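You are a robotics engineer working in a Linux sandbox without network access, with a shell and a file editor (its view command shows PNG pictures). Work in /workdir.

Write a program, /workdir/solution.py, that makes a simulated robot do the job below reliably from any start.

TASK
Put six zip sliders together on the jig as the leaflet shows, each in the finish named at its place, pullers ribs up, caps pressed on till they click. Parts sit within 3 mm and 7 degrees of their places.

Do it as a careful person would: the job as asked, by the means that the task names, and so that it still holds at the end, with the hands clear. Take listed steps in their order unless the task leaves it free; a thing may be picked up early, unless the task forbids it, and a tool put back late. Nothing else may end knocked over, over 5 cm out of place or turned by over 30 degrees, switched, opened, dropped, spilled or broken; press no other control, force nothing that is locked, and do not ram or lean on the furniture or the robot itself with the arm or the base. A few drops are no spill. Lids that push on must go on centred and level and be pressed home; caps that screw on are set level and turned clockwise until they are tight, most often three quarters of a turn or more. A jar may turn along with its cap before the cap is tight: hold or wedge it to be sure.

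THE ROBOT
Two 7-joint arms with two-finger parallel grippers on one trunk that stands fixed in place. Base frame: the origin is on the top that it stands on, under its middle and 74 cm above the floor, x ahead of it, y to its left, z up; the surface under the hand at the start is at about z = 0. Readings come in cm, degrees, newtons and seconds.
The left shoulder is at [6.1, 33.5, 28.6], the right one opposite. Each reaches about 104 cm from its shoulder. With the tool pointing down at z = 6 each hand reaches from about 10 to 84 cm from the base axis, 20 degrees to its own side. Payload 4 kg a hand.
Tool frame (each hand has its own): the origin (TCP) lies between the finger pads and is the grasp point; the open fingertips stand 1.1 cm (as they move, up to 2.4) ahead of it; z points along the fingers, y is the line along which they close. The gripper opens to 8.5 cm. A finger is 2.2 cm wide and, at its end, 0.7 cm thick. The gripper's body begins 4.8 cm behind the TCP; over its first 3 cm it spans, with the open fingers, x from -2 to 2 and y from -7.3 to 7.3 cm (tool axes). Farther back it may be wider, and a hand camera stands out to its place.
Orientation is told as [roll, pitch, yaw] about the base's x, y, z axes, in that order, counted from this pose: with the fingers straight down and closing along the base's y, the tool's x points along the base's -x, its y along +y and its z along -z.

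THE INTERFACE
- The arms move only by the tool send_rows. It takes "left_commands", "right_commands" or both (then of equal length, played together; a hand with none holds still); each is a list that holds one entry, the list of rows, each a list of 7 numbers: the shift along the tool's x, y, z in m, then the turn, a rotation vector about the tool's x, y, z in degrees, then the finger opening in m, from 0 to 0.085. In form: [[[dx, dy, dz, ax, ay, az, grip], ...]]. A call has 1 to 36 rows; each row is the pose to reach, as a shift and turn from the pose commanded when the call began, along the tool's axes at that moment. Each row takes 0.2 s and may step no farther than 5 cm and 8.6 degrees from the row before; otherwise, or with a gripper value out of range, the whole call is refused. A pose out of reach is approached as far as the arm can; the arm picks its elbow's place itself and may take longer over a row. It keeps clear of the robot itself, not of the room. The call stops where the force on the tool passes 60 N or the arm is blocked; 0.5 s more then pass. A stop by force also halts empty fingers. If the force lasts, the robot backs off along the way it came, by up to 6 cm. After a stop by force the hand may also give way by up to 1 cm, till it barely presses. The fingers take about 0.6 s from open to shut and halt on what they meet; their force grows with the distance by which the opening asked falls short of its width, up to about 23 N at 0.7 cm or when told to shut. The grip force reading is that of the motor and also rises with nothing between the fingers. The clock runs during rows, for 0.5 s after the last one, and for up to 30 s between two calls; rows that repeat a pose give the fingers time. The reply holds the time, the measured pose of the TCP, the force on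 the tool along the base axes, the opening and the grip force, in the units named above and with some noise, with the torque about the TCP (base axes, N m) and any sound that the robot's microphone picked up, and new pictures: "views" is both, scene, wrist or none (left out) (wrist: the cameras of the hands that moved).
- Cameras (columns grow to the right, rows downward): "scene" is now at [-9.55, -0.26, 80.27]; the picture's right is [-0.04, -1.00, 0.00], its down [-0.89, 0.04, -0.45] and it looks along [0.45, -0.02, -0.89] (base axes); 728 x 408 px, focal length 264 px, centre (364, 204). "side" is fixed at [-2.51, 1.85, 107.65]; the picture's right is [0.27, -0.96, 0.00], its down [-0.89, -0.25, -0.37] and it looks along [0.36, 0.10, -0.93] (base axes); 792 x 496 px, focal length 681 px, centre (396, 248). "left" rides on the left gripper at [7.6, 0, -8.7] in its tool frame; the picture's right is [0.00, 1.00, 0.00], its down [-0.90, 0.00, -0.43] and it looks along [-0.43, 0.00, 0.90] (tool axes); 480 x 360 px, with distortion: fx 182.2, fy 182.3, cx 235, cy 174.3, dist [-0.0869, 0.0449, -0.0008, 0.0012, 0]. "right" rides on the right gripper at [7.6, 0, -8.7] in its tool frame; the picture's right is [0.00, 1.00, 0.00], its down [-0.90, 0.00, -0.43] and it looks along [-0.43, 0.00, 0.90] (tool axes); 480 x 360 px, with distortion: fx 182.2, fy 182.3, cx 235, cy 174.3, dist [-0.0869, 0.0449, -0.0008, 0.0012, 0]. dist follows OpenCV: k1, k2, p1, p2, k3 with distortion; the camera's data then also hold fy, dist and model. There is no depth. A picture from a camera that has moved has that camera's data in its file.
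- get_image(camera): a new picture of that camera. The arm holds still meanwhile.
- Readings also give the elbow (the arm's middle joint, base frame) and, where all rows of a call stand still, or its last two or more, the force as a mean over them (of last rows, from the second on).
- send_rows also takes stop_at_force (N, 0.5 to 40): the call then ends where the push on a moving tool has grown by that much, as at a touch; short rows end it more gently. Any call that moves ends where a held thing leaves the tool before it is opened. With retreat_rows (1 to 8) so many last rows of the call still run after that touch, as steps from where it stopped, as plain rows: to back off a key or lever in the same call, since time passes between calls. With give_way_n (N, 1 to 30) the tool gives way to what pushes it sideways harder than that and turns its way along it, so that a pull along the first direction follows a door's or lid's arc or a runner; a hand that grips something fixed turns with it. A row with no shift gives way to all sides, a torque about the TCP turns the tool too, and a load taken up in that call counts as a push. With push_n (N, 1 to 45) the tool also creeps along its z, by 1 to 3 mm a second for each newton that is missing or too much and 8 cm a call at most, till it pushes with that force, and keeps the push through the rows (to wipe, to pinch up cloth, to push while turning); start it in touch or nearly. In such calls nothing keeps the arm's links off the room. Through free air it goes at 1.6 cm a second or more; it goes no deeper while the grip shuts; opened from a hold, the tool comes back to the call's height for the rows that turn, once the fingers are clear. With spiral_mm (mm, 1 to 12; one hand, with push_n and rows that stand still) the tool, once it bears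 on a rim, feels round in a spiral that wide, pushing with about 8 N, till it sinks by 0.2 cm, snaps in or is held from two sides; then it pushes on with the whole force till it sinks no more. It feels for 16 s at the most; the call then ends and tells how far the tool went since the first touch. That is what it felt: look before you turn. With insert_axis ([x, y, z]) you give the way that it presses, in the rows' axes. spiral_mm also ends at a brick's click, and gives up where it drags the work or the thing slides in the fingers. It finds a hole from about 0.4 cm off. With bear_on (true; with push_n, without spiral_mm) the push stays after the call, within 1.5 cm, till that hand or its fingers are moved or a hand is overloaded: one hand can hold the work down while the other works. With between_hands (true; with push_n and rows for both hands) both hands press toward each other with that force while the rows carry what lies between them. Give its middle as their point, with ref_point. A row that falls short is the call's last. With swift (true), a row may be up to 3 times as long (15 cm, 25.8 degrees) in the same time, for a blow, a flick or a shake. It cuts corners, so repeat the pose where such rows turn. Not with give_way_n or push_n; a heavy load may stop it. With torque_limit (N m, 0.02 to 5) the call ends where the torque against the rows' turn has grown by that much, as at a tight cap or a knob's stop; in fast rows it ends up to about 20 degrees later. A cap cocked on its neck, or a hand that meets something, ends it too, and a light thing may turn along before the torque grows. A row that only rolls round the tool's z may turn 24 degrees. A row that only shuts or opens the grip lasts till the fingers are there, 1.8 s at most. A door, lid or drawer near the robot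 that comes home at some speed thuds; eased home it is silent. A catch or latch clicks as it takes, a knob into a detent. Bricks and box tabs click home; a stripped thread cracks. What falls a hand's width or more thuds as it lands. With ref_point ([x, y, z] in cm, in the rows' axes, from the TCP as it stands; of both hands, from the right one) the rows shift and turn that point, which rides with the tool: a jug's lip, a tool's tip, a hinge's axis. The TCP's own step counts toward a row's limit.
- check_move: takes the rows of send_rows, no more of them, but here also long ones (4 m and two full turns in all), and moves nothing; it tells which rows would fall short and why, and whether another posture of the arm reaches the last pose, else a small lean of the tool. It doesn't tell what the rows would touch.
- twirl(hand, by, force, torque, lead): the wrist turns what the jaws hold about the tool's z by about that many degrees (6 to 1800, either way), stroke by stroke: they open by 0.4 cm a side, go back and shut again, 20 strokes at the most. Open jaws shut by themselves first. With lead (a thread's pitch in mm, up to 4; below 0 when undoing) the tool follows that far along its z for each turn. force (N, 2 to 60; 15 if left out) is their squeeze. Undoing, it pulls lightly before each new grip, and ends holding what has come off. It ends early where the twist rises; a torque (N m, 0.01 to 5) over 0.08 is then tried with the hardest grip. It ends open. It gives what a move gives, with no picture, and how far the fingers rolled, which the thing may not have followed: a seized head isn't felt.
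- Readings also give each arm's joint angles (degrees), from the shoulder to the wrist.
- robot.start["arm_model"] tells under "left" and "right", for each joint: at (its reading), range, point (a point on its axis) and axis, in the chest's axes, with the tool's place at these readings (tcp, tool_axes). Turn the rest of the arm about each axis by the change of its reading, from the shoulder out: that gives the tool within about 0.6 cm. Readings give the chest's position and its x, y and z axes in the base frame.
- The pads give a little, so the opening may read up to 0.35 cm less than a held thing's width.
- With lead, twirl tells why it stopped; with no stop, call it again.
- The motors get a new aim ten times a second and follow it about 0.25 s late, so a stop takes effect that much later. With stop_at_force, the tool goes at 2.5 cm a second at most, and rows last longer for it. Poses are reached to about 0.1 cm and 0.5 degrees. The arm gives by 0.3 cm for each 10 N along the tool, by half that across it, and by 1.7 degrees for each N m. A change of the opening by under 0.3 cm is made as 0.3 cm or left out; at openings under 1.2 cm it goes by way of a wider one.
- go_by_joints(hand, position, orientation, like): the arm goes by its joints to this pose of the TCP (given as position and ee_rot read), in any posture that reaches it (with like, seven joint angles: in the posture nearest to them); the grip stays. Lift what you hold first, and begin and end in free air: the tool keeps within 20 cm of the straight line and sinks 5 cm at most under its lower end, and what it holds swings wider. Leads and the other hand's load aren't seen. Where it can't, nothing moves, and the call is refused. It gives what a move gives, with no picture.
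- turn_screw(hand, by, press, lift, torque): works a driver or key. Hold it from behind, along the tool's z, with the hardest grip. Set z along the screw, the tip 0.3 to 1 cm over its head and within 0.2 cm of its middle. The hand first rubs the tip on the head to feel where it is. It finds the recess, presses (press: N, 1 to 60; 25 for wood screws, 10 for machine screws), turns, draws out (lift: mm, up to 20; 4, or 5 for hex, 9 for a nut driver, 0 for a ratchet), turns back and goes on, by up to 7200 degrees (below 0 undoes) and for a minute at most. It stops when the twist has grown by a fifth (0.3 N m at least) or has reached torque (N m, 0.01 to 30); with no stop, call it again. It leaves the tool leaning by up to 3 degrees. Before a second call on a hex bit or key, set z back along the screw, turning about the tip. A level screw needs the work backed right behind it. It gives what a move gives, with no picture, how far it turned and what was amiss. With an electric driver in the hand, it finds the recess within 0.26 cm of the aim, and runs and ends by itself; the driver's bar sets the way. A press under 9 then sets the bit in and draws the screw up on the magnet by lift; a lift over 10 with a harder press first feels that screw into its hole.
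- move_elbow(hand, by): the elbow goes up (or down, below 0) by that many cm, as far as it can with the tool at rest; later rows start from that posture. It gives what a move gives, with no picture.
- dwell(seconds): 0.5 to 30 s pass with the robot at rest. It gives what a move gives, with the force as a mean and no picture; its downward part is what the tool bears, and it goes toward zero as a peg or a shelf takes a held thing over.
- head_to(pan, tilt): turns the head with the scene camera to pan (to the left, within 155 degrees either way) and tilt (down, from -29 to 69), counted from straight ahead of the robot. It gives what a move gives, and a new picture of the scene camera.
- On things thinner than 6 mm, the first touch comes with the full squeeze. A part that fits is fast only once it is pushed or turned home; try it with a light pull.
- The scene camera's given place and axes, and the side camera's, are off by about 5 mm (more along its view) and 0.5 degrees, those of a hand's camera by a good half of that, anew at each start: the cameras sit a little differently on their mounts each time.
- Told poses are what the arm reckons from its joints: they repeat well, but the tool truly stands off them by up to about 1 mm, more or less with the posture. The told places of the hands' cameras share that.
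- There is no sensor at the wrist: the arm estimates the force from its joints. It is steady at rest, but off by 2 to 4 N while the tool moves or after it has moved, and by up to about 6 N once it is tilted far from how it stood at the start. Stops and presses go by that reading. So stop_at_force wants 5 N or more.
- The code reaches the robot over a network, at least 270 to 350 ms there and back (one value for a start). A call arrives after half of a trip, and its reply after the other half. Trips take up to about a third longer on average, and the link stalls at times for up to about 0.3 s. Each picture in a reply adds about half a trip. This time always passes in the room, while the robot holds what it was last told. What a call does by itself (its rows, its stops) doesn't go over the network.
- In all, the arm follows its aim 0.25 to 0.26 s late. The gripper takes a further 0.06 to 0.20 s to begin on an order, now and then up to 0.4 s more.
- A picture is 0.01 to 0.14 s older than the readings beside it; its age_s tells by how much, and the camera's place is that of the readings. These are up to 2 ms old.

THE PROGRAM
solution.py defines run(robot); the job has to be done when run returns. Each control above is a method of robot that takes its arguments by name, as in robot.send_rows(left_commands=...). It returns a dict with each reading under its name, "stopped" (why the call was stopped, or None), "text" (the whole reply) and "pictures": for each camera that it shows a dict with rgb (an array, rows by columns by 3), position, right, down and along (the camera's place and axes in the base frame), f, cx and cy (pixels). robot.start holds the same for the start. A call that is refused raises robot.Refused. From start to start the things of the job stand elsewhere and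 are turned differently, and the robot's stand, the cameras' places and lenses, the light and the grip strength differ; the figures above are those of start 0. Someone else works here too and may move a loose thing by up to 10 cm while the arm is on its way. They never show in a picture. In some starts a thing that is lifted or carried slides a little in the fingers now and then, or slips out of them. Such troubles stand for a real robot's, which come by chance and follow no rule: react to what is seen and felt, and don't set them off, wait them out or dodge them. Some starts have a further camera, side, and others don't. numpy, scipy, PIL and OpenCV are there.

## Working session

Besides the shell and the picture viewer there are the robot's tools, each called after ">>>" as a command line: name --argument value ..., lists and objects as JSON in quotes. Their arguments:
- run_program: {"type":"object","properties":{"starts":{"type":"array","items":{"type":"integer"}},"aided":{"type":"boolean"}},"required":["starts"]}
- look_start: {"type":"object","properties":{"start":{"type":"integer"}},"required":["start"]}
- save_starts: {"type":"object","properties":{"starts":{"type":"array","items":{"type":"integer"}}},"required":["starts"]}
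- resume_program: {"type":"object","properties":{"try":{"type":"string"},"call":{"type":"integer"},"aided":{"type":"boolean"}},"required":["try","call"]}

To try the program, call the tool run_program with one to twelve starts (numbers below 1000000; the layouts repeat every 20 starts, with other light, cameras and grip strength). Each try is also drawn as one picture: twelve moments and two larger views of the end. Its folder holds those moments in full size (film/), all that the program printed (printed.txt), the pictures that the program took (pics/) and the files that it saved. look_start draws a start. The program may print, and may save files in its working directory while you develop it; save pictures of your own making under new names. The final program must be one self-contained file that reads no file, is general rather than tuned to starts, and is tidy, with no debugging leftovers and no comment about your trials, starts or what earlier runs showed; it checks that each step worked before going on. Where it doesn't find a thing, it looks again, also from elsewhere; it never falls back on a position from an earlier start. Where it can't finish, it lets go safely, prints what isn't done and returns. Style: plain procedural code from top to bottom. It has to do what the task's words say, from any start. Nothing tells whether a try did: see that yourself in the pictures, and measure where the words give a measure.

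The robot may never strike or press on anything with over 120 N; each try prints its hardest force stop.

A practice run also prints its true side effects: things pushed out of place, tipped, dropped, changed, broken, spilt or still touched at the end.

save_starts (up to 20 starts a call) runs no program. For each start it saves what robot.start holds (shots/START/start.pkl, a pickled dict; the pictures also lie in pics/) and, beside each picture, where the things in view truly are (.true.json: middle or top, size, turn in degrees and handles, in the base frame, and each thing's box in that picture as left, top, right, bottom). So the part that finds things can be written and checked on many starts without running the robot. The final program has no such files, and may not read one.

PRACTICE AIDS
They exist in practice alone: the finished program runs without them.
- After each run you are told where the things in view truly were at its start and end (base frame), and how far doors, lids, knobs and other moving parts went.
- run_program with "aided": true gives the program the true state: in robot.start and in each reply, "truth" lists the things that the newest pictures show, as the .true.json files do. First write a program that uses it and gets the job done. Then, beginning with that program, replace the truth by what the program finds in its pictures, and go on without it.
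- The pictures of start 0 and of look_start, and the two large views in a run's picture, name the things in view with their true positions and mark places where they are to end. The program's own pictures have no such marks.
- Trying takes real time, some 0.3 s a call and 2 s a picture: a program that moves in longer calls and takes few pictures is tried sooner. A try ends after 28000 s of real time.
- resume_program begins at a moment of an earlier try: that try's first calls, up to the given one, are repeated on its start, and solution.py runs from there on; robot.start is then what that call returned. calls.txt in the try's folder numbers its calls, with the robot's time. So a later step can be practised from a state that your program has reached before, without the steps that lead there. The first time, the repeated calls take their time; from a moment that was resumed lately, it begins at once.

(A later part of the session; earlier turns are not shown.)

```bash
cd /workdir; grep -v "^  seat\|^  holder\|^  check" runs/025_start64/printed.txt | cut -c1-200 | sed -n 151,260p
```

```text
PLAN t1348 c535 5 gold cap [27.51, -20.6, 2.3] y174 t180 left w0.9 o2.5 cost 45.3 lean 0 stop [27.18, -20.56, 2.79] y-180 t150
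  shut c539 [27.52, -20.58, 4.57] F [-1.0, 1.1, 1.3] w 0.91 
  put down c542 [28.3, -20.54, 4.73] F [0.9, -0.4, 3.6] w 0.91 
  again p193 [27.2, -20.5] gold cap [26.83, -20.55, 2.3] y174 t180 LEAN s3.0 tr1.6 [0.54, 0.65, 0.51] [1.9, -0.7] T[g [0.07, 0.05, -0.0] y0 t180]
PLAN t1379 c547 5 gold cap [26.83, -20.55, 2.3] y174 t180 left w0.9 o2.5 cost 45.3 lean 0 stop [27.18, -20.56, 2.79] y-180 t150
  shut c551 [26.87, -20.5, 4.47] F [-1.5, 1.5, 0.3] w 0.91 
  put down c554 [28.36, -20.53, 4.72] F [-0.6, -0.4, 1.2] w 0.91 
  again p197 [27.2, -20.5] gold cap [26.8, -20.62, 2.3] y0 t0 flat s2.9 tr1.6 [0.62, 0.5, 0.56] [1.9, -0.7] T[g [0.1, 0.12, -0.0] y1 t180]
PLAN t1410 c559 5 gold cap [26.8, -20.62, 2.3] y0 t0 left w0.9 o2.5 cost 0.6 lean 0 FIT
  shut c563 [26.81, -20.68, 4.54] F [-1.2, -0.4, 1.8] w 0.91 
  set (0, 0) 0.53 c569 [30.75, -20.49, 6.17] F [-1.4, 3.6, 9.7] w 0.91 
  set (0.2, 0) 0.56 c573 [31.07, -20.45, 6.2] F [-1.1, 4.1, 8.3] w 0.91 
  set (-0.2, 0) 0.54 c577 [30.62, -20.49, 6.18] F [-0.3, 4.7, 7.9] w 0.91 
  set (0, 0.15) 0.55 c581 [30.78, -20.34, 6.19] F [0.9, 4.3, 9.2] w 0.91 
  set (0, -0.15) 0.54 c585 [30.79, -20.62, 6.18] F [0.2, 1.1, 7.5] w 0.91 
  set (0.42, 0) 0.54 c589 [31.18, -20.48, 6.18] F [-0.1, 4.2, 8.0] w 0.91 
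  set (-0.42, 0) 0.54 c593 [30.37, -20.52, 6.18] F [0.6, 3.4, 8.7] w 0.91 
  put down c596 [27.21, -20.42, 4.51] F [-0.7, -0.5, 2.2] w 0.91 
  again p201 [27.2, -20.4] gold cap [27.26, -20.45, 2.31] y174 t180 LEAN s2.8 tr1.6 [0.49, 0.62, 0.57] [1.9, -0.8] T[g [0.04, 0.05, -0.01] y0 t180]
PLAN t1481 c601 5 gold cap [27.26, -20.45, 2.31] y174 t180 left w0.9 o2.5 cost 45.3 lean 0 stop [27.18, -20.56, 2.79] y-180 t150
  shut c605 [27.23, -20.45, 4.58] F [-0.7, 1.2, 0.2] w 0.91 
  put down c608 [28.31, -20.57, 4.79] F [-1.2, 2.2, 3.2] w 0.91 
  again p205 [27.2, -20.6] gold cap [26.74, -20.66, 2.3] y-0 t0 flat s2.9 tr1.6 [0.66, 0.49, 0.47] [1.9, -0.7] T[g [0.16, 0.06, -0.0] y0 t180]
PLAN t1512 c613 5 gold cap [26.74, -20.66, 2.3] y-0 t0 left w0.9 o2.5 cost 0.6 lean 0 FIT
  shut c620 [26.73, -20.73, 4.54] F [-0.5, 0.5, 1.9] w 0.91 
  set (0, 0) 0.55 c626 [30.74, -20.58, 6.19] F [0.0, 2.8, 8.7] w 0.91 
  set (0.2, 0) 0.55 c630 [30.89, -20.57, 6.19] F [-0.7, 0.4, 8.4] w 0.91 
  set (-0.2, 0) 0.56 c634 [30.53, -20.58, 6.2] F [-0.8, 3.1, 7.7] w 0.91 
  set (0, 0.15) 0.56 c638 [30.75, -20.4, 6.2] F [-1.8, 2.4, 7.3] w 0.91 
  set (0, -0.15) 0.56 c642 [30.78, -20.67, 6.2] F [-1.3, 3.2, 8.7] w 0.91 
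  set (0.42, 0) 0.57 c646 [31.15, -20.53, 6.21] F [-2.1, 2.1, 10.7] w 0.91 
  set (-0.42, 0) 0.56 c650 [30.34, -20.55, 6.2] F [-2.0, 4.3, 11.0] w 0.91 
  put down c653 [27.1, -20.5, 4.55] F [1.1, 0.8, 2.3] w 0.91 
  again p212 [27.1, -20.5] gold cap [27.2, -20.53, 2.31] y175 t180 LEAN s3.0 tr1.6 [0.53, 0.68, 0.56] [2.0, -0.8] T[g [-0.0, 0.03, -0.01] y0 t180]
PLAN t1591 c658 5 gold puller [33.66, -20.49, 3.14] y-0 t2 left w1.7 o3.3 cost 11.9 lean 17 stop [44.68, 6.44, 2.31] y0 t12
  shut c662 [33.55, -20.43, 5.46] F [-0.3, 0.0, 0.8] w 1.71 
  put down c666 [44.07, 6.45, 4.58] F [-1.1, 0.2, 0.7] w 1.71 
  again p216 [44.7, 6.4] gold puller [44.7, 6.39, 1.9] y-0 t0 flat s7.9 tr1.9 [0.65, 0.65, 0.59] [1.6, -0.2] T[g [0.1, 0.11, -0.0] y0 t0]
PLAN t1624 c671 5 gold puller [44.7, 6.39, 1.9] y-0 t0 left w1.7 o3.3 cost 7.2 lean 15 FIT
  shut c678 [44.51, 6.35, 4.22] F [-0.1, -1.1, 0.6] w 1.67 
  laid c684 [33.38, -20.51, 5.42] F [-2.6, 0.1, 0.0] w 1.67 
PLAN t1673 c689 5 gold cap [27.2, -20.53, 2.31] y175 t180 left w0.9 o2.5 cost 45.3 lean 0 stop [27.18, -20.56, 2.79] y-180 t150
  shut c693 [27.21, -20.53, 4.58] F [-0.6, 0.0, 2.3] w 0.91 
  put down c696 [28.25, -20.56, 4.75] F [-1.6, 4.7, 4.1] w 0.91 
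  again p227 [27.1, -20.6] gold cap [26.81, -20.6, 2.31] y173 t180 LEAN s3.0 tr1.6 [0.54, 0.64, 0.54] [1.9, -0.8] T[g [-0.01, -0.0, -0.01] y-1 t180]
PLAN t1704 c701 5 gold cap [26.81, -20.6, 2.31] y173 t180 left w0.9 o2.5 cost 45.3 lean 0 stop [27.18, -20.56, 2.79] y-180 t150
  shut c705 [26.84, -20.56, 4.52] F [-0.8, 1.2, 1.6] w 0.91 
  put down c708 [28.3, -20.56, 4.71] F [1.0, 2.4, 3.0] w 0.91 
  again p231 [27.2, -20.6] gold cap [26.83, -20.66, 2.3] y-0 t0 flat s2.9 tr1.6 [0.65, 0.43, 0.48] [2.0, -0.8] T[g [0.17, 0.06, 0.0] y0 t180]
PLAN t1735 c713 5 gold cap [26.83, -20.66, 2.3] y-0 t0 left w0.9 o2.5 cost 0.6 lean 0 FIT
  shut c717 [26.84, -20.65, 4.59] F [0.0, 0.1, 1.2] w 0.91 
  set (0, 0) 0.56 c723 [30.74, -20.65, 6.25] F [-1.2, 4.2, 9.3] w 0.91 
  set (0.2, 0) 0.54 c727 [31.02, -20.64, 6.23] F [-1.7, 4.3, 7.7] w 0.91 
  set (-0.2, 0) 0.54 c731 [30.51, -20.64, 6.23] F [-3.3, 2.6, 8.0] w 0.91 
  set (0, 0.15) 0.56 c735 [30.73, -20.44, 6.25] F [-3.4, 3.4, 9.2] w 0.91 
  set (0, -0.15) 0.55 c739 [30.83, -20.81, 6.24] F [-1.1, 3.4, 9.1] w 0.91 
  set (0.42, 0) 0.52 c743 [31.19, -20.64, 6.21] F [-1.7, 2.5, 8.6] w 0.91 
  set (-0.42, 0) 0.54 c747 [30.32, -20.6, 6.23] F [-2.3, 3.1, 9.8] w 0.91 
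  put down c750 [27.11, -20.59, 4.59] F [-1.1, 2.3, -1.0] w 0.91 
  again p235 [27.1, -20.6] gold cap [27.16, -20.62, 2.31] y175 t180 LEAN s3.2 tr1.8 [0.56, 0.65, 0.57] [1.9, -0.8] T[g [0.04, 0.02, -0.01] y0 t180]
PLAN t1807 c755 5 gold cap [27.16, -20.62, 2.31] y175 t180 left w0.9 o2.5 cost 45.3 lean 0 stop [27.18, -20.56, 2.79] y-180 t150
  shut c759 [27.14, -20.64, 4.63] F [-0.1, 1.1, 4.7] w 0.91 
  put down c762 [28.3, -20.56, 4.77] F [0.8, 1.8, 2.3] w 0.91 
  again p239 [27.2, -20.6] gold cap [26.75, -20.64, 2.3] y-0 t180 LEAN s3.1 tr1.7 [0.67, 0.51, 0.5] [1.8, -0.7] T[g [0.05, 0.14, -0.0] y0 t180]
PLAN t1838 c767 5 gold cap [26.75, -20.64, 2.3] y-0 t180 left w0.9 o2.5 cost 45.3 lean 0 stop [27.18, -20.56, 2.79] y0 t150
  shut c771 [26.78, -20.68, 4.55] F [0.0, 0.6, 1.8] w 0.91 
  put down c774 [28.28, -20.56, 4.74] F [-0.4, 1.6, 2.9] w 0.91 
  again p243 [27.1, -20.6] gold cap [26.68, -20.64, 2.3] y-0 t180 LEAN s2.9 tr1.6 [0.75, 0.52, 0.47] [1.9, -0.7] T[g [0.12, 0.04, 0.0] y0 t180]
PLAN t1870 c779 5 gold cap [26.68, -20.64, 2.3] y-0 t180 left w0.9 o2.5 cost 46.4 lean 0 stop [27.18, -20.56, 2.79] y-180 t150
  shut c784 [26.62, -20.59, 4.52] F [0.9, 2.1, 1.9] w 0.91 
  put down c788 [28.31, -20.52, 4.73] F [-0.7, 2.9, 1.1] w 0.91 
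  again p247 [27.1, -20.5] gold cap [26.6, -20.53, 2.3] y0 t0 flat s2.9 tr1.6 [0.66, 0.49, 0.47] [1.9, -0.8] T[g [0.1, 0.03, -0.0] y-180 t180]
PLAN t1911 c793 5 gold cap [26.6, -20.53, 2.3] y0 t0 left w0.9 o2.5 cost 0.6 lean 0 FIT
  shut c800 [26.6, -20.5, 4.57] F [-0.1, 2.4, 1.1] w 0.91 
  set (0, 0) 0.59 c806 [30.81, -20.63, 6.26] F [-0.4, 2.3, 10.2] w 0.91 
  set (0.2, 0) 0.59 c810 [30.98, -20.61, 6.26] F [-2.1, 0.9, 10.2] w 0.91 
  set (-0.2, 0) 0.59 c814 [30.6, -20.63, 6.26] F [-1.0, 3.8, 8.2] w 0.91 
  set (0, 0.15) 0.59 c818 [30.75, -20.44, 6.26] F [-1.7, 3.4, 10.3] w 0.91 
  set (0, -0.15) 0.59 c822 [30.75, -20.74, 6.26] F [-2.7, 3.7, 8.2] w 0.91 
  set (0.42, 0) 0.57 c826 [31.17, -20.61, 6.24] F [-2.1, 1.6, 8.9] w 0.91 
  set (-0.42, 0) 0.57 c830 [30.34, -20.67, 6.24] F [-0.5, 1.9, 7.5] w 0.91 
  put down c833 [27.23, -20.71, 4.62] F [0.9, 0.8, 2.2] w 0.91 
  again p254 [27.2, -20.7] gold cap [27.23, -20.69, 2.29] y-4 t0 flat s2.7 tr1.5 [0.51, 0.54, 0.68] [2.0, -0.9] T[g [0.17, -0.01, 0.01] y-177 t180]
PLAN t1990 c838 5 gold puller [33.64, -20.56, 3.14] y0 t2 left w1.7 o3.3 cost 11.3 lean 17 stop [44.68, 6.44, 2.31] y0 t12
  shut c842 [34.13, -20.6, 5.45] F [1.7, 1.6, 1.0] w 1.71 
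  put down c846 [44.59, 6.4, 4.68] F [0.2, 1.3, 2.6] w 1.71 
  again p258 [44.7, 6.4] gold puller [44.62, 6.33, 1.89] y-0 t0 flat s7.3 tr1.7 [0.62, 0.68, 0.5] [1.6, -0.2] T[g [0.18, 0.07, 0.01] y1 t0]
PLAN t2023 c851 5 gold puller [44.62, 6.33, 1.89] y-0 t0 left w1.7 o3.3 cost 7.2 lean 15 FIT
  shut c858 [44.51, 6.38, 4.14] F [-0.7, 1.1, 1.8] w 1.71 
  laid c864 [33.5, -20.56, 5.38] F [-1.0, 3.1, 1.6] w 1.67 
PLAN t2072 c869 5 gold cap [27.23, -20.69, 2.29] y-4 t0 left w0.9 o2.5 cost 0.6 lean 0 FIT
  shut c873 [27.19, -20.66, 4.5] F [-0.2, 2.2, 1.2] w 0.91 
  set (0, 0) 0.54 c879 [30.68, -20.65, 6.15] F [-0.5, 1.7, 9.5] w 0.91 
  set (0.2, 0) 0.54 c883 [30.86, -20.5, 6.15] F [-1.1, 2.7, 9.3] w 0.91 
  set (-0.2, 0) 0.54 c887 [30.54, -20.66, 6.15] F [1.0, 2.5, 7.8] w 0.91 
  set (0, 0.15) 0.55 c891 [30.71, -20.42, 6.16] F [-0.2, 4.3, 8.8] w 0.91 
  set (0, -0.15) 0.56 c895 [30.71, -20.77, 6.17] F [-2.6, 3.6, 7.7] w 0.91 
  set (0.42, 0) 0.56 c899 [31.13, -20.53, 6.17] F [-1.1, 4.7, 7.7] w 0.91 
  set (-0.42, 0) 0.55 c903 [30.3, -20.59, 6.16] F [0.1, 3.0, 8.0] w 0.91 
  put down c906 [27.09, -20.66, 4.56] F [-0.7, 1.1, 1.9] w 0.91 
  again p269 [27.1, -20.6] gold cap [27.21, -20.64, 2.3] y0 t0 flat s2.6 tr1.4 [0.41, 0.71, 0.54] [1.9, -0.8] T[g [-0.01, -0.06, 0.0] y-177 t180]
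PLAN t2142 c911 5 gold cap [27.21, -20.64, 2.3] y0 t0 left w0.9 o2.5 cost 0.6 lean 0 FIT
  shut c918 [27.19, -20.65, 4.48] F [0.3, 1.3, 0.6] w 0.91 
  set (0, 0) 0.57 c924 [30.78, -20.64, 6.15] F [-3.3, 3.9, 10.7] w 0.91 
  set (0.2, 0) 0.59 c928 [30.92, -20.65, 6.17] F [-1.3, 3.1, 10.4] w 0.91 
  set (-0.2, 0) 0.58 c932 [30.52, -20.69, 6.16] F [0.1, 3.6, 8.7] w 0.91 
  set (0, 0.15) 0.59 c936 [30.7, -20.49, 6.17] F [-2.0, 3.6, 9.6] w 0.91 
  set (0, -0.15) 0.59 c940 [30.71, -20.86, 6.17] F [-2.3, 5.0, 10.8] w 0.91 
  set (0.42, 0) 0.60 c944 [31.19, -20.59, 6.18] F [0.1, 5.1, 9.2] w 0.91 
  set (-0.42, 0) 0.60 c948 [30.33, -20.66, 6.18] F [-1.9, 4.6, 8.2] w 0.91 
```

```bash
cd /workdir; for s in 75 76; do echo == $s; grep -v "^  seat\|^  holder\|^  check" runs/025_start$s/printed.txt | cut -c1-200 | grep -B1 -A3 "left the tool\|^lost" | head -50; done
```

```text
== 75
  shut c432 [28.1, -26.48, 3.54] F [-0.2, 0.4, -0.1] w 0.92 
  !! call 434 left [27.81, -22.84, 6.58] aim [27.3, -14.9, 5.8] stopped in row 9 (left hand): the held thing left the tool; the comman []
lost silver cap [27.9, -24.1, 4.3]
  examine p169 [29.5, -27.3] silver cap [29.23, -26.46, 1.31] y122 t180 LEAN s2.8 tr1.5 [0.31, 0.69, 0.44] [0.0, 0.1] 
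PLAN t1159 c443 4 silver cap [29.23, -26.46, 1.31] y122 t180 left w2.1 o3.2 cost 43.8 lean 10 stop [27.14, -17.68, 2.48] y180 t115
  shut c449 [28.41, -27.0, 3.5] F [0.9, 1.3, 0.6] w 2.08 
== 76
  shut c150 [26.93, 13.94, 4.41] F [-1.3, 1.0, -2.5] w 2.09 
  !! call 153 left [27.27, -8.75, 5.5] aim [27.1, -8.8, 4.9] stopped in row 4 (left hand): the held thing left the tool; the comman []
lost gold cap [27.1, -10.5, 4.0]
  elbow right [-16.7, 22.4, -57.6, 123.9, 24.0, 58.6, 83.8]
  !! call 160 right [28.21, -23.3, 16.12] aim [28.2, -23.3, 16.0] None ['right hand out of reach, approached as far as the arm can: row 1']
  elbow now [-0.4, 15.8, -34.7, 124.3, 14.4, 55.3, 96.1]
--
  again p118 [25.6, 40.7] None
lost black body [25.6, 40.7, 0.8]
  examine p124 [18.4, 45.4] black body [17.77, 46.38, 0.78] y100 t0 flat s7.7 tr2.5 [0.76, 0.74, 0.75] [0.0, -1.0] T[b [-0.07, 0.02, 0.02] y100 t0]
PLAN t776 c294 3 black body [17.77, 46.38, 0.78] y100 t0 left w3.4 o5.0 cost 13.4 lean 20 stop [27.1, 0.79, 3.06] y0 t20
  shut c298 [18.18, 46.56, 2.6] F [0.0, 0.6, -0.5] w 3.38 
--
  shut c599 [26.97, -10.5, 4.61] F [0.4, 0.1, 1.2] w 0.91 
  !! call 601 right [27.32, -10.47, 6.75] aim [27.9, -10.4, 6.6] stopped in row 12 (right hand): the held thing left the tool; the comm []
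lost gold cap [27.0, -10.5, 4.5]
  examine p216 [25.9, -10.0] gold cap [26.9, -10.47, 2.31] y127 t180 LEAN s2.8 tr1.6 [0.73, 0.67, 0.45] [1.8, -0.8] 
PLAN t1536 c609 5 gold cap [26.9, -10.47, 2.31] y127 t180 right w2.1 o3.7 cost 40.8 lean 0 stop [27.11, -7.61, 2.54] y-180 t150
  shut c613 [26.76, -10.63, 4.54] F [-1.3, -0.3, 0.2] w 2.09 
--
  shut c698 [26.82, -10.46, 4.54] F [-0.8, 0.9, 1.1] w 0.91 
  !! call 700 right [27.63, -10.35, 6.41] aim [27.8, -10.4, 6.6] stopped in row 19 (right hand): the held thing left the tool; the comm []
lost gold cap [26.9, -10.3, 4.1]
  examine p242 [25.7, -10.2] gold cap [25.98, -10.35, 2.31] y89 t0 flat s3.1 tr1.7 [0.58, 0.64, 0.67] [1.7, -0.8] 
PLAN t1771 c708 5 gold cap [25.98, -10.35, 2.31] y89 t0 right w0.9 o2.5 cost 0.1 lean 0 FIT
  shut c715 [25.96, -10.34, 4.6] F [-1.5, -1.3, 0.3] w 0.91 
```

```bash
cd /workdir; grep -v "^  seat\|^  holder\|^  check" runs/025_start61/printed.txt | cut -c1-210 | grep -n -A14 "left the tool" | head -90; echo; grep -c PLAN runs/025_start61/printed.txt; tail -12 runs/025_start61/printed.txt | cut -c1-200
```

```text
50:  !! call 163 left [37.18, 13.39, 5.75] aim [28.4, 12.6, 7.3] stopped in row 13 (left hand): the held thing left the tool; the comma []
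51-lost gold puller [37.8, 9.6, 3.3]
52-  examine p97 [39.7, 11.7] gold puller [37.26, 10.57, 1.9] y29 t26 LEAN s5.9 tr1.4 [0.55, 0.63, 0.62] [1.7, -0.5] T[g [-0.06, -0.07, 0.2] y32 t21]
53-PLAN t493 c171 0 gold puller [39.65, 6.52, 1.89] y1 t0 right w1.7 o3.3 cost 8.0 lean 15 FIT
54-  shut c181 [40.05, 6.54, 4.02] F [1.8, 0.9, 1.7] w 1.68 
55-  laid c185 [29.05, 12.61, 5.32] F [0.9, 0.0, 1.0] w 1.68 
56-PLAN t549 c190 0 gold cap [38.44, -27.74, 1.29] y-1 t0 right w0.9 o2.5 cost 0.3 lean 0 FIT
57-  shut c194 [38.46, -27.78, 3.54] F [-0.2, 0.3, 1.2] w 0.91 
58-  set (0, 0) 0.08 c201 [25.77, 12.56, 5.73] F [0.0, 0.5, 3.1] w 0.91 
59-  press 0.30: 0.14 c206 [25.82, 12.62, 6.35] F [-0.8, -1.1, 10.3] w 0.0 
60-  press 0.70: 0.03 c207 [25.81, 12.61, 6.24] F [-0.9, -1.8, 14.2] w 0.0 SNAP
61-PLAN t593 c208 1 black body [28.91, 37.5, 0.76] y-53 t0 left w1.7 o3.3 cost 11.0 lean 10 stop [22.12, 7.0, 2.74] y0 t0
62-  shut c213 [30.02, 36.15, 2.64] F [0.0, 0.7, 0.1] w 1.75 
63:  !! call 215 left [25.91, 24.29, 6.27] aim [23.8, 7.0, 5.5] stopped in row 10 (left hand): the held thing left the tool; the comma []
64-lost black body [25.7, 28.8, 4.3]
65-  examine p112 [25.0, 28.0] black body [25.88, 27.45, 1.66] y-11 t0 flat s6.6 tr2.2 [0.69, 0.45, 0.7] [0.1, -1.1] T[b [0.12, 0.05, 0.04] y-12 t0]
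66-PLAN t637 c223 1 black body [25.88, 27.45, 1.66] y-11 t0 right w1.7 o2.4 cost 10.6 lean 0 stop [22.12, 7.0, 2.74] y0 t0
67-  shut c228 [27.34, 27.18, 3.48] F [-0.9, 0.4, 1.8] w 1.75 
68-  put down c231 [23.63, 7.01, 4.55] F [0.6, 1.5, 0.7] w 1.75 
69-  again p116 [22.1, 7.0] black body [22.21, 7.05, 2.7] y0 t0 flat s9.9 tr3.0 [0.72, 0.73, 0.75] [0.1, -0.9] T[b [-0.01, -0.05, 0.0] y0 t0]
70-PLAN t673 c236 1 black body [22.21, 7.05, 2.7] y0 t0 right w1.7 o3.3 cost 0.5 lean 0 FIT
71-  shut c240 [23.74, 7.07, 4.47] F [-1.2, 1.4, 1.0] w 1.75 
72-  lined up c241 [23.74, 6.99, 4.48] F [-0.9, 2.1, 3.3] w 1.75 
73-  slid short 0.00 c242 [27.55, 6.98, 4.46] F [-4.6, 0.2, 3.5] w 1.75 
74-PLAN t702 c248 2 silver body [22.2, 22.37, 1.68] y-89 t0 right w1.7 o3.3 cost 8.9 lean 0 stop [22.15, 1.4, 2.74] y0 t0
75-  shut c252 [22.21, 20.88, 3.48] F [0.7, 0.2, 2.2] w 1.75 
76-  put down c255 [23.65, 1.45, 4.5] F [0.9, 1.3, 0.8] w 1.75 
77-  again p124 [22.2, 1.4] silver body [22.05, 1.41, 2.69] y1 t0 flat s7.8 tr2.2 [0.78, 0.68, 0.68] [0.1, 0.5] T[s [0.05, -0.01, 0.01] y0 t0]
--
220:  !! call 647 right [22.53, -9.79, 5.91] aim [22.6, -9.8, 5.6] stopped in row 18 (right hand): the held thing left the tool; the comm []
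221-lost silver cap [22.2, -13.0, 3.6]
222-  examine p298 [20.8, -14.2] silver cap [22.17, -14.13, 2.3] y-179 t0 flat s4.1 tr2.2 [0.59, 0.66, 0.53] [0.1, 0.3] T[s [0.03, -0.07, 0.0] y-180 t0]
223-PLAN t1785 c655 4 silver cap [22.17, -14.13, 2.3] y-179 t0 left w0.9 o2.5 cost 2.5 lean 0 FIT
224-  shut c661 [22.25, -14.13, 4.51] F [-0.4, 0.1, 0.3] w 0.91 
225-  set (0, 0) 0.42 c668 [25.7, -9.8, 6.03] F [0.5, -0.4, 7.8] w 0.91 
226-  press 0.30: 0.12 c673 [25.82, -9.73, 6.33] F [-1.4, 1.3, 10.9] w 0.0 
227-  press 0.70: 0.01 c674 [25.84, -9.76, 6.22] F [-2.2, 3.5, 15.5] w 0.0 SNAP
228-END t 1832.9 calls 675 pictures 300 cpu 131 MB 349
229-  by joints left [24.6, 20.7, 57.2, 106.9, -19.3, 62.7, 19.9]
230-Not done: the gold puller at place 6 from the left.
231-Not done: the gold cap at place 6 from the left.

61
lost silver cap [22.2, -13.0, 3.6]
  examine p298 [20.8, -14.2] silver cap [22.17, -14.13, 2.3] y-179 t0 flat s4.1 tr2.2 [0.59, 0.66, 0.53] [0.1, 0.3] T[s [0.03, -0.07, 0.0] y-180 t0]
PLAN t1785 c655 4 silver cap [22.17, -14.13, 2.3] y-179 t0 left w0.9 o2.5 cost 2.5 lean 0 FIT
  check 0.14 [0.61]
  shut c661 [22.25, -14.13, 4.51] F [-0.4, 0.1, 0.3] w 0.91 
  set (0, 0) 0.42 c668 [25.7, -9.8, 6.03] F [0.5, -0.4, 7.8] w 0.91 
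  press 0.30: 0.12 c673 [25.82, -9.73, 6.33] F [-1.4, 1.3, 10.9] w 0.0 
  press 0.70: 0.01 c674 [25.84, -9.76, 6.22] F [-2.2, 3.5, 15.5] w 0.0 SNAP
END t 1832.9 calls 675 pictures 300 cpu 131 MB 349
  by joints left [24.6, 20.7, 57.2, 106.9, -19.3, 62.7, 19.9]
Not done: the gold puller at place 6 from the left.
Not done: the gold cap at place 6 from the left.
```

```bash
cd /workdir; grep -v "^  seat\|^  holder\|^  check" runs/025_start72/printed.txt | cut -c1-210 | grep -m1 -A60 "PLAN.* 5 gold body"
```

```text
PLAN t829 c302 5 gold body [19.61, 1.6, 1.42] y-8 t36 right w1.7 o3.3 cost 14.6 lean 10 stop [27.13, -10.58, 3.08] y-0 t12
  shut c306 [20.66, 1.5, 3.56] F [-0.4, -0.4, 1.9] w 1.76 
  put down c309 [28.56, -10.46, 5.11] F [-1.6, -0.6, 7.8] w 1.76 
  again p137 [27.2, -10.5] gold body [27.02, -10.57, 2.72] y-1 t180 LEAN s5.3 tr1.5 [0.73, 0.7, 0.61] [1.5, -0.1] T[g [0.08, 0.07, -0.02] y-180 t180]
PLAN t859 c314 5 gold body [27.02, -10.57, 2.72] y-1 t180 right w3.4 o5.0 cost 41.0 lean 10 stop [27.13, -10.58, 2.9] y-0 t140
  shut c318 [27.08, -10.87, 5.05] F [-1.2, -0.4, 2.5] w 3.4 
  put down c321 [27.14, -9.32, 4.89] F [-1.6, -0.8, -0.3] w 3.4 
  again p141 [27.1, -10.6] gold body [27.16, -10.65, 2.68] y1 t151 LEAN s6.6 tr1.8 [0.7, 0.67, 0.87] [1.5, -0.1] T[g [-0.06, -0.05, 0.02] y-179 t151]
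PLAN t893 c326 5 gold body [27.16, -10.65, 2.68] y1 t151 right w3.4 o5.0 cost 38.0 lean 0 stop [27.13, -10.58, 3.07] y-0 t121
  shut c330 [27.2, -10.51, 5.12] F [0.6, -0.2, 1.5] w 3.4 
  put down c333 [27.15, -9.28, 5.09] F [-1.5, 0.2, 0.7] w 3.4 
  again p145 [27.1, -10.6] gold body [27.23, -11.19, 2.69] y2 t151 LEAN s6.7 tr1.9 [0.72, 0.68, 0.92] [1.4, -0.1] T[g [-0.13, -0.01, 0.01] y-179 t151]
PLAN t925 c338 5 gold body [27.23, -11.19, 2.69] y2 t151 right w3.4 o5.0 cost 38.0 lean 0 stop [27.13, -10.58, 3.07] y-0 t121
  shut c342 [27.27, -11.09, 5.03] F [-1.0, -0.1, 2.0] w 3.4 
  put down c345 [27.14, -9.26, 5.03] F [-1.2, 0.7, 1.5] w 3.4 
  again p149 [27.1, -10.5] gold body [27.24, -11.04, 2.7] y3 t151 LEAN s6.7 tr1.9 [0.77, 0.7, 0.89] [1.5, -0.1] T[g [-0.04, 0.04, 0.0] y-177 t151]
PLAN t957 c350 5 gold body [27.24, -11.04, 2.7] y3 t151 right w3.4 o5.0 cost 38.0 lean 0 stop [27.13, -10.58, 3.07] y-0 t121
  shut c354 [27.33, -10.92, 5.05] F [-2.5, 1.0, 1.9] w 3.4 
  put down c357 [27.15, -9.27, 5.02] F [-2.6, 0.0, 1.4] w 3.4 
  again p153 [27.2, -10.6] gold body [27.32, -10.88, 2.69] y1 t151 LEAN s6.5 tr1.8 [0.73, 0.72, 0.87] [1.4, -0.1] T[g [-0.12, -0.02, 0.01] y-179 t151]
PLAN t990 c362 5 gold body [27.32, -10.88, 2.69] y1 t151 right w3.4 o5.0 cost 38.0 lean 0 stop [27.13, -10.58, 3.07] y-0 t121
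  shut c366 [27.37, -10.75, 5.09] F [-1.0, -0.4, 2.2] w 3.4 
  put down c369 [27.17, -9.31, 5.04] F [-1.9, -1.9, 0.7] w 3.4 
  again p157 [27.2, -10.6] gold body [27.31, -10.9, 2.7] y0 t151 LEAN s5.3 tr1.5 [0.59, 0.59, 0.84] [1.5, -0.1] T[g [-0.11, 0.0, -0.0] y-179 t151]
PLAN t1022 c374 5 gold body [27.31, -10.9, 2.7] y0 t151 right w3.4 o5.0 cost 38.0 lean 0 stop [27.13, -10.58, 3.07] y-0 t121
  shut c378 [27.36, -10.71, 5.06] F [-0.8, 0.4, 3.1] w 3.4 
  put down c381 [27.11, -9.26, 4.99] F [-1.3, -1.2, 1.8] w 3.4 
  again p161 [27.1, -10.6] gold body [27.21, -11.2, 2.7] y2 t151 LEAN s6.7 tr1.9 [0.77, 0.71, 0.91] [1.4, -0.1] T[g [-0.11, -0.0, -0.0] y-178 t151]
PLAN t1054 c386 5 gold body [27.21, -11.2, 2.7] y2 t151 right w3.4 o5.0 cost 38.0 lean 0 stop [27.13, -10.58, 3.07] y-0 t121
  shut c390 [27.23, -11.06, 5.09] F [-0.1, -0.6, 1.9] w 3.4 
  put down c393 [27.19, -9.32, 5.07] F [-3.1, -0.2, 1.5] w 3.4 
  again p165 [27.2, -10.6] gold body [27.26, -11.1, 2.69] y2 t151 LEAN s6.4 tr1.8 [0.69, 0.7, 0.9] [1.4, -0.1] T[g [-0.06, -0.0, 0.01] y-178 t151]
PLAN t1086 c398 5 gold body [27.26, -11.1, 2.69] y2 t151 right w3.4 o5.0 cost 38.0 lean 0 stop [27.13, -10.58, 3.07] y-0 t121
  shut c402 [27.28, -10.97, 5.02] F [-0.6, -0.1, 3.0] w 3.4 
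  put down c405 [27.12, -9.34, 5.03] F [-2.5, -0.1, 1.4] w 3.4 
  again p169 [27.1, -10.6] gold body [27.22, -11.07, 2.7] y3 t151 LEAN s7.0 tr1.9 [0.77, 0.69, 0.91] [1.5, -0.1] T[g [-0.12, -0.03, 0.0] y-177 t151]
PLAN t1117 c410 5 gold body [27.22, -11.07, 2.7] y3 t151 right w3.4 o5.0 cost 38.0 lean 0 stop [27.13, -10.58, 3.07] y-0 t121
  shut c414 [27.24, -10.94, 5.07] F [-0.6, 0.2, 2.5] w 3.4 
  put down c417 [27.07, -9.29, 5.0] F [-1.3, 0.5, 1.8] w 3.4 
  again p173 [27.1, -10.6] gold body [27.14, -11.16, 2.7] y2 t151 LEAN s6.6 tr1.8 [0.75, 0.71, 0.86] [1.5, -0.1] T[g [-0.04, -0.04, 0.0] y-178 t151]
PLAN t1149 c422 5 gold body [27.14, -11.16, 2.7] y2 t151 right w3.4 o5.0 cost 38.0 lean 0 stop [27.13, -10.58, 3.07] y-0 t121
  shut c426 [27.12, -11.0, 4.98] F [-0.5, 1.4, 1.4] w 3.4 
  put down c429 [27.14, -9.36, 4.98] F [-2.0, -0.8, 1.5] w 3.4 
  again p177 [27.1, -10.6] gold body [27.25, -11.16, 2.7] y2 t151 LEAN s6.3 tr1.8 [0.73, 0.68, 0.92] [1.5, -0.1] T[g [-0.05, -0.04, 0.0] y-178 t151]
PLAN t1181 c434 5 gold body [27.25, -11.16, 2.7] y2 t151 right w3.4 o5.0 cost 38.0 lean 0 stop [27.13, -10.58, 3.07] y-0 t121
  shut c438 [27.26, -11.08, 5.04] F [-0.7, 0.8, 2.0] w 3.4 
  put down c441 [27.11, -9.34, 5.03] F [-1.8, 1.3, 1.0] w 3.4 
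  again p181 [27.1, -10.6] gold body [27.32, -10.89, 2.7] y1 t151 LEAN s6.5 tr1.8 [0.76, 0.71, 0.87] [1.4, -0.1] T[g [-0.12, -0.01, 0.0] y-179 t151]
PLAN t1214 c446 5 gold body [27.32, -10.89, 2.7] y1 t151 right w3.4 o5.0 cost 38.0 lean 0 stop [27.13, -10.58, 3.07] y-0 t121
  shut c450 [27.3, -10.73, 5.06] F [-0.4, 0.6, 2.6] w 3.4 
  put down c453 [27.09, -9.37, 5.07] F [-1.6, 0.1, 0.7] w 3.4 
  again p185 [27.1, -10.7] gold body [27.23, -11.14, 2.7] y3 t151 LEAN s6.9 tr1.9 [0.78, 0.72, 0.92] [1.4, -0.1] T[g [-0.13, 0.04, 0.0] y-177 t151]
PLAN t1246 c458 5 gold body [27.23, -11.14, 2.7] y3 t151 right w3.4 o5.0 cost 38.0 lean 0 stop [27.13, -10.58, 3.07] y-0 t121
  shut c462 [27.26, -10.98, 5.02] F [0.0, 0.1, 2.5] w 3.4 
  put down c465 [27.13, -9.42, 5.03] F [-2.7, -1.0, 0.6] w 3.4 
  again p189 [27.1, -10.7] gold body [27.23, -11.15, 2.69] y3 t151 LEAN s6.8 tr1.9 [0.74, 0.71, 0.89] [1.5, -0.1] T[g [-0.03, 0.05, 0.01] y-177 t151]
PLAN t1278 c470 5 gold body [27.23, -11.15, 2.69] y3 t151 right w3.4 o5.0 cost 38.0 lean 0 stop [27.13, -10.58, 3.07] y-0 t121
  shut c474 [27.29, -11.04, 5.0] F [-1.3, -0.9, 2.7] w 3.4 
  put down c477 [27.16, -9.34, 5.04] F [-1.4, -0.5, 1.0] w 3.4 
  again p193 [27.2, -10.6] gold body [27.31, -11.03, 2.7] y3 t151 LEAN s6.7 tr1.9 [0.74, 0.7, 0.9] [1.5, -0.1] T[g [-0.11, 0.03, 0.0] y-177 t151]
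PLAN t1310 c482 5 gold body [27.31, -11.03, 2.7] y3 t151 right w3.4 o5.0 cost 38.0 lean 0 stop [27.13, -10.58, 3.07] y-0 t121
```

```bash
cd /workdir; grep -v "^  seat\|^  holder\|^  check" runs/025_start78/printed.txt | cut -c1-230 | grep -n "leant\|blocked\|elbow\|by joints\|left the tool\|out of reach" ; ls runs/025_start78; grep -v "^  seat\|^  holder\|^  check" runs/025_start78/printed.txt | cut -c1-230 | grep -m1 -A40 "PLAN.* 3 black cap"
```

```text
1:  by joints left [121.5, -19.9, 131.7, 107.2, 17.1, 60.6, -16.5]
45:  elbow right [33.8, 64.3, -56.8, 69.7, 36.7, 72.3, 95.1]
46:  !! call 162 right [29.61, 17.44, 8.08] aim [29.6, 17.4, 8.2] None ['right hand out of reach, approached as far as the arm can: row 1']
47:  elbow now [55.2, 51.7, -5.1, 70.9, -9.8, 65.6, 125.7]
70:  by joints right [30.2, 24.7, 67.9, 107.6, -25.3, 64.8, 26.9]
88:  !! call 293 left [30.6, 33.79, 6.45] aim [36.5, 8.8, 6.0] stopped in row 5 (left hand): the held thing left the tool; the comman []
93:  !! call 308 left [35.97, 17.9, 5.82] aim [36.6, 7.5, 5.9] stopped in row 14 (left hand): the held thing left the tool; the comma []
106:  !! call 350 right [38.97, 11.94, 6.82] aim [29.1, 11.9, 6.9] stopped in row 7 (right hand): the held thing left the tool; the comma []
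120:  !! call 412 left [39.44, -4.78, 5.86] aim [28.5, -4.9, 7.2] stopped in row 15 (left hand): the held thing left the tool; the comma []
197:  elbow left [-14.0, 74.4, -62.5, 124.6, 19.6, 11.0, 79.2]
198:  !! call 708 left [24.0, -4.54, 7.44] aim [24.0, -4.6, 7.4] None ['left hand out of reach, approached as far as the arm can: row 1']
199:  elbow now [16.4, 50.6, -13.4, 125.7, -79.8, 46.5, 172.4]
202:  by joints left [31.9, 26.3, 71.5, 107.7, -27.2, 66.0, 29.0]
204:  !! call 720 right [22.87, -7.8, 5.82] aim [23.0, -9.1, 4.9] stopped in row 19 (right hand): the arm was blocked (upper arm on some ['the right upper arm leant on something, up to 62 N']
205:  elbow right [-34.6, 72.6, -59.0, 132.5, 11.6, 20.8, 94.4]
206:  !! call 722 right [22.86, -7.81, 7.62] aim [22.8, -7.8, 7.6] None ['right hand out of reach, approached as far as the arm can: row 1']
207:  elbow now [-3.3, 50.5, -11.3, 133.6, -63.1, 47.6, 173.2]
209:  elbow right [118.2, 25.1, 57.1, 141.5, -42.5, 31.6, -45.6]
210:  !! call 729 right [12.43, -9.14, 8.52] aim [12.4, -9.2, 8.5] None ['right hand out of reach, approached as far as the arm can: row 1']
211:  elbow now [103.9, 20.0, 36.6, 141.1, -28.1, 25.4, -63.0]
223:  by joints right [23.6, 20.6, 56.1, 107.2, -19.3, 62.3, 20.3]
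calls.txt
film
film.png
log.pkl
pics
printed.txt
solution.py
PLAN t1801 c647 3 black cap [17.37, -25.99, 1.29] y104 t0 left w0.9 o2.5 cost 3.0 lean 0 FIT
  shut c651 [17.39, -26.02, 3.51] F [1.1, 2.7, 2.0] w 0.92 
  set (0, 0) 0.12 c657 [25.77, 0.72, 5.74] F [1.9, 2.8, 1.9] w 0.92 
  press 0.30: 0.12 c662 [25.86, 0.73, 6.33] F [1.6, 3.8, 13.1] w 0.0 
PLAN t1835 c663 4 silver cap [14.8, -13.93, 0.39] y75 t0 left w2.1 o3.2 cost 17.9 lean 0 stop [22.16, -7.74, 2.34] y-30 t0
  shut c668 [14.25, -13.79, 2.58] F [1.9, 2.6, 1.0] w 2.08 
  put down c671 [22.53, -7.18, 4.53] F [1.5, 2.5, 1.5] w 2.08 
  again p258 [22.2, -7.7] silver cap [22.28, -7.62, 2.3] y149 t0 flat s2.3 tr1.3 [0.53, 0.66, 0.55] [0.0, 0.4] 
PLAN t1868 c676 4 silver cap [22.28, -7.62, 2.3] y149 t0 left w0.9 o2.0 cost 2.3 lean 0 FIT
  shut c683 [22.35, -7.69, 4.46] F [1.9, 2.8, -0.7] w 0.92 
  set (0, 0) 0.14 c690 [25.68, -4.85, 5.7] F [2.4, 0.3, 1.3] w 0.92 
  press 0.30: 0.10 c695 [25.84, -4.9, 6.31] F [1.7, 3.6, 11.2] w 0.0 
  press 0.70: 0.00 c696 [25.78, -4.9, 6.21] F [0.6, 5.0, 16.1] w 0.0 SNAP
PLAN t1915 c697 5 gold cap [34.55, -21.17, 1.31] y156 t90 left w2.1 o3.7 cost 24.2 lean 10 stop [22.16, -7.74, 2.47] y150 t24
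  shut c701 [34.13, -22.13, 3.61] F [1.6, 2.4, -0.3] w 2.12 
  put down c704 [22.99, -6.37, 4.38] F [0.9, 0.9, 2.6] w 2.12 
  elbow left [-14.0, 74.4, -62.5, 124.6, 19.6, 11.0, 79.2]
  !! call 708 left [24.0, -4.54, 7.44] aim [24.0, -4.6, 7.4] None ['left hand out of reach, approached as far as the arm can: row 1']
  elbow now [16.4, 50.6, -13.4, 125.7, -79.8, 46.5, 172.4]
  again p266 [22.1, -7.8] gold cap [22.29, -7.49, 2.32] y149 t90 LEAN s2.8 tr1.6 [0.51, 0.64, 0.71] [1.4, -0.1] T[g [0.01, -0.01, 0.08] y-20 t90]
PLAN t1954 c711 5 gold cap [22.29, -7.49, 2.32] y149 t90 right w2.1 o3.2 cost 24.1 lean 0 stop [22.16, -7.74, 2.57] y-150 t25
  by joints left [31.9, 26.3, 71.5, 107.7, -27.2, 66.0, 29.0]
  shut c718 [22.6, -6.9, 4.37] F [-0.8, 0.8, 1.8] w 2.08 
  !! call 720 right [22.87, -7.8, 5.82] aim [23.0, -9.1, 4.9] stopped in row 19 (right hand): the arm was blocked (upper arm on some ['the right upper arm leant on something, up to 62 N']
  elbow right [-34.6, 72.6, -59.0, 132.5, 11.6, 20.8, 94.4]
  !! call 722 right [22.86, -7.81, 7.62] aim [22.8, -7.8, 7.6] None ['right hand out of reach, approached as far as the arm can: row 1']
  elbow now [-3.3, 50.5, -11.3, 133.6, -63.1, 47.6, 173.2]
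  put down c724 [22.58, -6.96, 4.42] F [-0.8, 0.0, 0.7] w 2.08 
  elbow right [118.2, 25.1, 57.1, 141.5, -42.5, 31.6, -45.6]
  !! call 729 right [12.43, -9.14, 8.52] aim [12.4, -9.2, 8.5] None ['right hand out of reach, approached as far as the arm can: row 1']
  elbow now [103.9, 20.0, 36.6, 141.1, -28.1, 25.4, -63.0]
  again p270 [22.2, -7.5] gold cap [22.2, -7.54, 2.32] y148 t90 LEAN s3.3 tr1.8 [0.35, 0.77, 0.6] [1.1, -0.0] T[g [0.0, 0.04, 0.08] y-20 t90]
PLAN t2014 c730 5 gold cap [22.2, -7.54, 2.32] y148 t90 left w2.1 o3.2 cost 26.8 lean 30 stop [22.16, -7.74, 2.86] y-150 t30
  shut c736 [22.55, -6.94, 4.67] F [1.4, 0.1, 0.4] w 2.08 
  put down c739 [23.02, -9.23, 4.55] F [1.5, 1.2, -0.4] w 2.08 
  again p274 [22.2, -7.8] gold cap [22.41, -8.06, 2.31] y31 t0 flat s2.5 tr1.4 [0.68, 0.75, 0.76] [1.5, -0.2] T[g [-0.01, -0.04, -0.01] y-150 t0]
PLAN t2057 c745 5 gold cap [22.41, -8.06, 2.31] y31 t0 right w0.9 o1.5 cost 3.7 lean 0 FIT
  shut c755 [22.4, -8.06, 4.54] F [0.0, 1.7, -1.0] w 0.92 
  set (0, 0) 0.43 c761 [25.82, -10.49, 6.06] F [-0.7, -0.6, 10.7] w 0.92 
  press 0.30: 0.09 c766 [25.88, -10.38, 6.3] F [-0.9, -0.5, 12.2] w 0.0 
  press 0.70: 0.00 c767 [25.9, -10.41, 6.21] F [-2.6, -2.3, 21.4] w 0.0 SNAP
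```

```bash
cd /workdir; grep -v "^  seat\|^  holder\|^  check" runs/025_start61/printed.txt | cut -c1-210 | grep -m1 -A60 "PLAN.* 5 gold puller"
```

```text
PLAN t1186 c431 5 gold puller [37.26, 10.57, 1.9] y29 t26 left w1.7 o3.3 cost 10.9 lean 4 FIT
  again p188 [37.3, 10.6] gold puller [36.55, 9.94, 1.01] y83 t0 flat s9.2 tr2.2 [0.62, 0.74, 0.64] [1.5, -0.2] T[g [0.05, -0.14, -0.01] y82 t0]
PLAN t1208 c438 5 gold puller [36.55, 9.94, 1.01] y83 t0 None
  again p191 [36.5, 9.9] gold puller [36.56, 9.96, 1.01] y83 t0 flat s8.1 tr1.9 [0.51, 0.69, 0.63] [1.4, -0.2] T[g [0.04, -0.16, -0.01] y82 t0]
PLAN t1217 c441 5 gold puller [36.56, 9.96, 1.01] y83 t0 None
  again p194 [36.6, 10.0] gold puller [36.56, 9.97, 0.86] y82 t3 LEAN s7.9 tr1.9 [0.53, 0.74, 0.61] [1.5, -0.2] T[g [0.04, -0.17, 0.14] y82 t0]
PLAN t1225 c444 5 gold puller [36.56, 9.97, 0.86] y82 t3 None
  again p197 [36.6, 10.0] gold puller [36.56, 9.95, 0.86] y82 t4 LEAN s7.9 tr1.9 [0.51, 0.73, 0.63] [1.5, -0.2] T[g [0.04, -0.15, 0.14] y82 t0]
PLAN t1235 c447 5 gold puller [36.56, 9.95, 0.86] y82 t4 None
  again p200 [36.6, 10.0] gold puller [36.56, 9.98, 0.87] y82 t3 LEAN s7.8 tr1.8 [0.54, 0.73, 0.59] [1.5, -0.2] T[g [0.04, -0.18, 0.13] y82 t0]
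PLAN t1245 c450 5 gold puller [36.56, 9.98, 0.87] y82 t3 None
  again p203 [36.6, 10.0] gold puller [36.58, 9.98, 0.8] y82 t0 LEAN s7.8 tr1.9 [0.57, 0.76, 0.59] [1.5, -0.2] T[g [0.02, -0.18, 0.2] y82 t0]
PLAN t1255 c453 5 gold puller [36.58, 9.98, 0.8] y82 t0 None
  again p206 [36.6, 10.0] gold puller [36.56, 9.94, 1.01] y82 t0 flat s8.1 tr1.9 [0.51, 0.65, 0.6] [1.4, -0.2] T[g [0.04, -0.14, -0.01] y82 t0]
PLAN t1265 c456 5 gold puller [36.56, 9.94, 1.01] y82 t0 None
  again p209 [36.6, 9.9] gold puller [36.57, 9.96, 0.82] y82 t3 LEAN s7.9 tr1.9 [0.51, 0.74, 0.62] [1.4, -0.2] T[g [0.03, -0.16, 0.18] y82 t0]
PLAN t1273 c459 5 gold puller [36.57, 9.96, 0.82] y82 t3 None
  again p212 [36.6, 10.0] gold puller [36.57, 9.96, 0.89] y82 t4 LEAN s7.9 tr1.9 [0.54, 0.72, 0.62] [1.5, -0.2] T[g [0.03, -0.16, 0.11] y82 t0]
PLAN t1283 c462 5 gold puller [36.57, 9.96, 0.89] y82 t4 None
  again p215 [36.6, 10.0] gold puller [36.57, 9.96, 0.88] y82 t5 LEAN s8.4 tr2.0 [0.59, 0.73, 0.61] [1.4, -0.2] T[g [0.03, -0.16, 0.12] y82 t0]
PLAN t1292 c465 5 gold puller [36.57, 9.96, 0.88] y82 t5 None
  again p218 [36.6, 10.0] gold puller [36.55, 9.96, 1.0] y82 t0 flat s7.8 tr1.9 [0.48, 0.66, 0.59] [1.4, -0.2] T[g [0.05, -0.16, -0.0] y82 t0]
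PLAN t1302 c468 5 gold puller [36.55, 9.96, 1.0] y82 t0 None
  again p221 [36.6, 10.0] gold puller [36.57, 9.96, 0.83] y82 t2 LEAN s8.1 tr1.9 [0.52, 0.76, 0.61] [1.5, -0.2] T[g [0.03, -0.16, 0.17] y82 t0]
PLAN t1312 c471 5 gold puller [36.57, 9.96, 0.83] y82 t2 None
  again p224 [36.6, 10.0] gold puller [36.57, 9.97, 0.83] y82 t2 LEAN s8.5 tr2.0 [0.55, 0.76, 0.62] [1.5, -0.2] T[g [0.03, -0.17, 0.17] y82 t0]
PLAN t1322 c474 5 gold puller [36.57, 9.97, 0.83] y82 t2 None
  again p227 [36.6, 10.0] gold puller [36.57, 9.97, 0.83] y82 t1 LEAN s8.0 tr1.9 [0.54, 0.75, 0.62] [1.5, -0.2] T[g [0.03, -0.17, 0.17] y82 t0]
PLAN t1331 c477 5 gold puller [36.57, 9.97, 0.83] y82 t1 None
  again p230 [36.6, 10.0] gold puller [36.59, 9.96, 0.85] y82 t2 LEAN s7.9 tr1.9 [0.6, 0.75, 0.54] [1.5, -0.2] T[g [0.01, -0.16, 0.15] y82 t0]
PLAN t1341 c480 5 gold puller [36.59, 9.96, 0.85] y82 t2 None
  again p233 [36.6, 10.0] gold puller [36.58, 9.97, 0.87] y82 t2 LEAN s8.0 tr1.9 [0.57, 0.75, 0.64] [1.5, -0.2] T[g [0.02, -0.17, 0.13] y82 t0]
PLAN t1351 c483 5 gold puller [36.58, 9.97, 0.87] y82 t2 None
  again p236 [36.6, 10.0] gold puller [36.55, 9.97, 0.99] y82 t0 flat s8.1 tr1.9 [0.49, 0.67, 0.58] [1.4, -0.2] T[g [0.05, -0.17, 0.01] y82 t0]
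PLAN t1361 c486 5 gold puller [36.55, 9.97, 0.99] y82 t0 None
  again p239 [36.5, 10.0] gold puller [36.55, 9.96, 1.0] y82 t0 flat s7.9 tr1.9 [0.51, 0.63, 0.6] [1.4, -0.2] T[g [0.05, -0.16, -0.0] y82 t0]
PLAN t1371 c489 5 gold puller [36.55, 9.96, 1.0] y82 t0 None
  again p242 [36.6, 10.0] gold puller [36.55, 9.95, 1.01] y82 t0 flat s8.1 tr1.9 [0.49, 0.62, 0.61] [1.4, -0.2] T[g [0.05, -0.15, -0.01] y82 t0]
PLAN t1381 c492 5 gold puller [36.55, 9.95, 1.01] y82 t0 None
  again p245 [36.6, 9.9] gold puller [36.58, 9.95, 0.84] y82 t1 LEAN s8.2 tr2.0 [0.51, 0.76, 0.61] [1.5, -0.2] T[g [0.02, -0.15, 0.16] y82 t0]
PLAN t1391 c495 5 gold puller [36.58, 9.95, 0.84] y82 t1 None
  again p248 [36.6, 9.9] gold puller [36.56, 9.96, 0.85] y82 t2 LEAN s7.7 tr1.8 [0.52, 0.75, 0.59] [1.5, -0.2] T[g [0.04, -0.16, 0.15] y82 t0]
PLAN t1401 c498 5 gold puller [36.56, 9.96, 0.85] y82 t2 None
  again p251 [36.6, 10.0] gold puller [36.57, 9.98, 0.85] y82 t1 LEAN s7.7 tr1.8 [0.49, 0.76, 0.61] [1.4, -0.2] T[g [0.03, -0.18, 0.15] y82 t0]
PLAN t1411 c501 5 gold puller [36.57, 9.98, 0.85] y82 t1 None
  again p254 [36.6, 10.0] gold puller [36.57, 9.97, 0.84] y82 t0 LEAN s7.7 tr1.8 [0.55, 0.76, 0.61] [1.5, -0.2] T[g [0.03, -0.17, 0.16] y82 t0]
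PLAN t1421 c504 5 gold puller [36.57, 9.97, 0.84] y82 t0 None
  again p257 [36.6, 10.0] gold puller [36.56, 9.95, 1.01] y82 t0 flat s7.7 tr1.8 [0.49, 0.59, 0.64] [1.5, -0.2] T[g [0.04, -0.15, -0.01] y82 t0]
PLAN t1431 c507 5 gold puller [36.56, 9.95, 1.01] y82 t0 None
  again p260 [36.6, 10.0] gold puller [36.56, 9.97, 0.87] y82 t4 LEAN s7.9 tr1.9 [0.52, 0.73, 0.62] [1.5, -0.2] T[g [0.04, -0.17, 0.13] y82 t0]
PLAN t1441 c510 5 gold puller [36.56, 9.97, 0.87] y82 t4 None
  again p263 [36.6, 10.0] gold puller [36.57, 9.97, 0.87] y82 t4 LEAN s8.1 tr1.9 [0.54, 0.74, 0.61] [1.5, -0.2] T[g [0.03, -0.17, 0.13] y82 t0]
PLAN t1450 c513 5 gold puller [36.57, 9.97, 0.87] y82 t4 None
  again p266 [36.6, 10.0] gold puller [36.54, 9.95, 1.01] y82 t0 flat s8.0 tr1.9 [0.49, 0.65, 0.63] [1.4, -0.2] T[g [0.06, -0.15, -0.01] y82 t0]
PLAN t1460 c516 5 gold puller [36.54, 9.95, 1.01] y82 t0 None
  again p269 [36.5, 10.0] gold puller [36.55, 9.95, 1.01] y82 t0 flat s8.1 tr1.9 [0.5, 0.65, 0.63] [1.4, -0.2] T[g [0.05, -0.15, -0.01] y82 t0]
PLAN t1469 c519 1 black cap [29.54, -24.02, 1.3] y12 t0 left w0.9 o2.5 cost 1.7 lean 0 FIT
  shut c523 [29.53, -24.03, 3.5] F [-0.7, -1.4, 0.2] w 0.91 
  set (0, 0) 0.54 c530 [25.89, 7.0, 6.14] F [0.3, 0.8, 12.9] w 0.91 
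  set (0.2, 0) 0.54 c534 [26.04, 6.97, 6.14] F [1.4, 2.3, 9.8] w 0.91 
  set (-0.2, 0) 0.11 c538 [25.7, 6.93, 5.71] F [-2.4, -1.2, 3.8] w 0.91 
```

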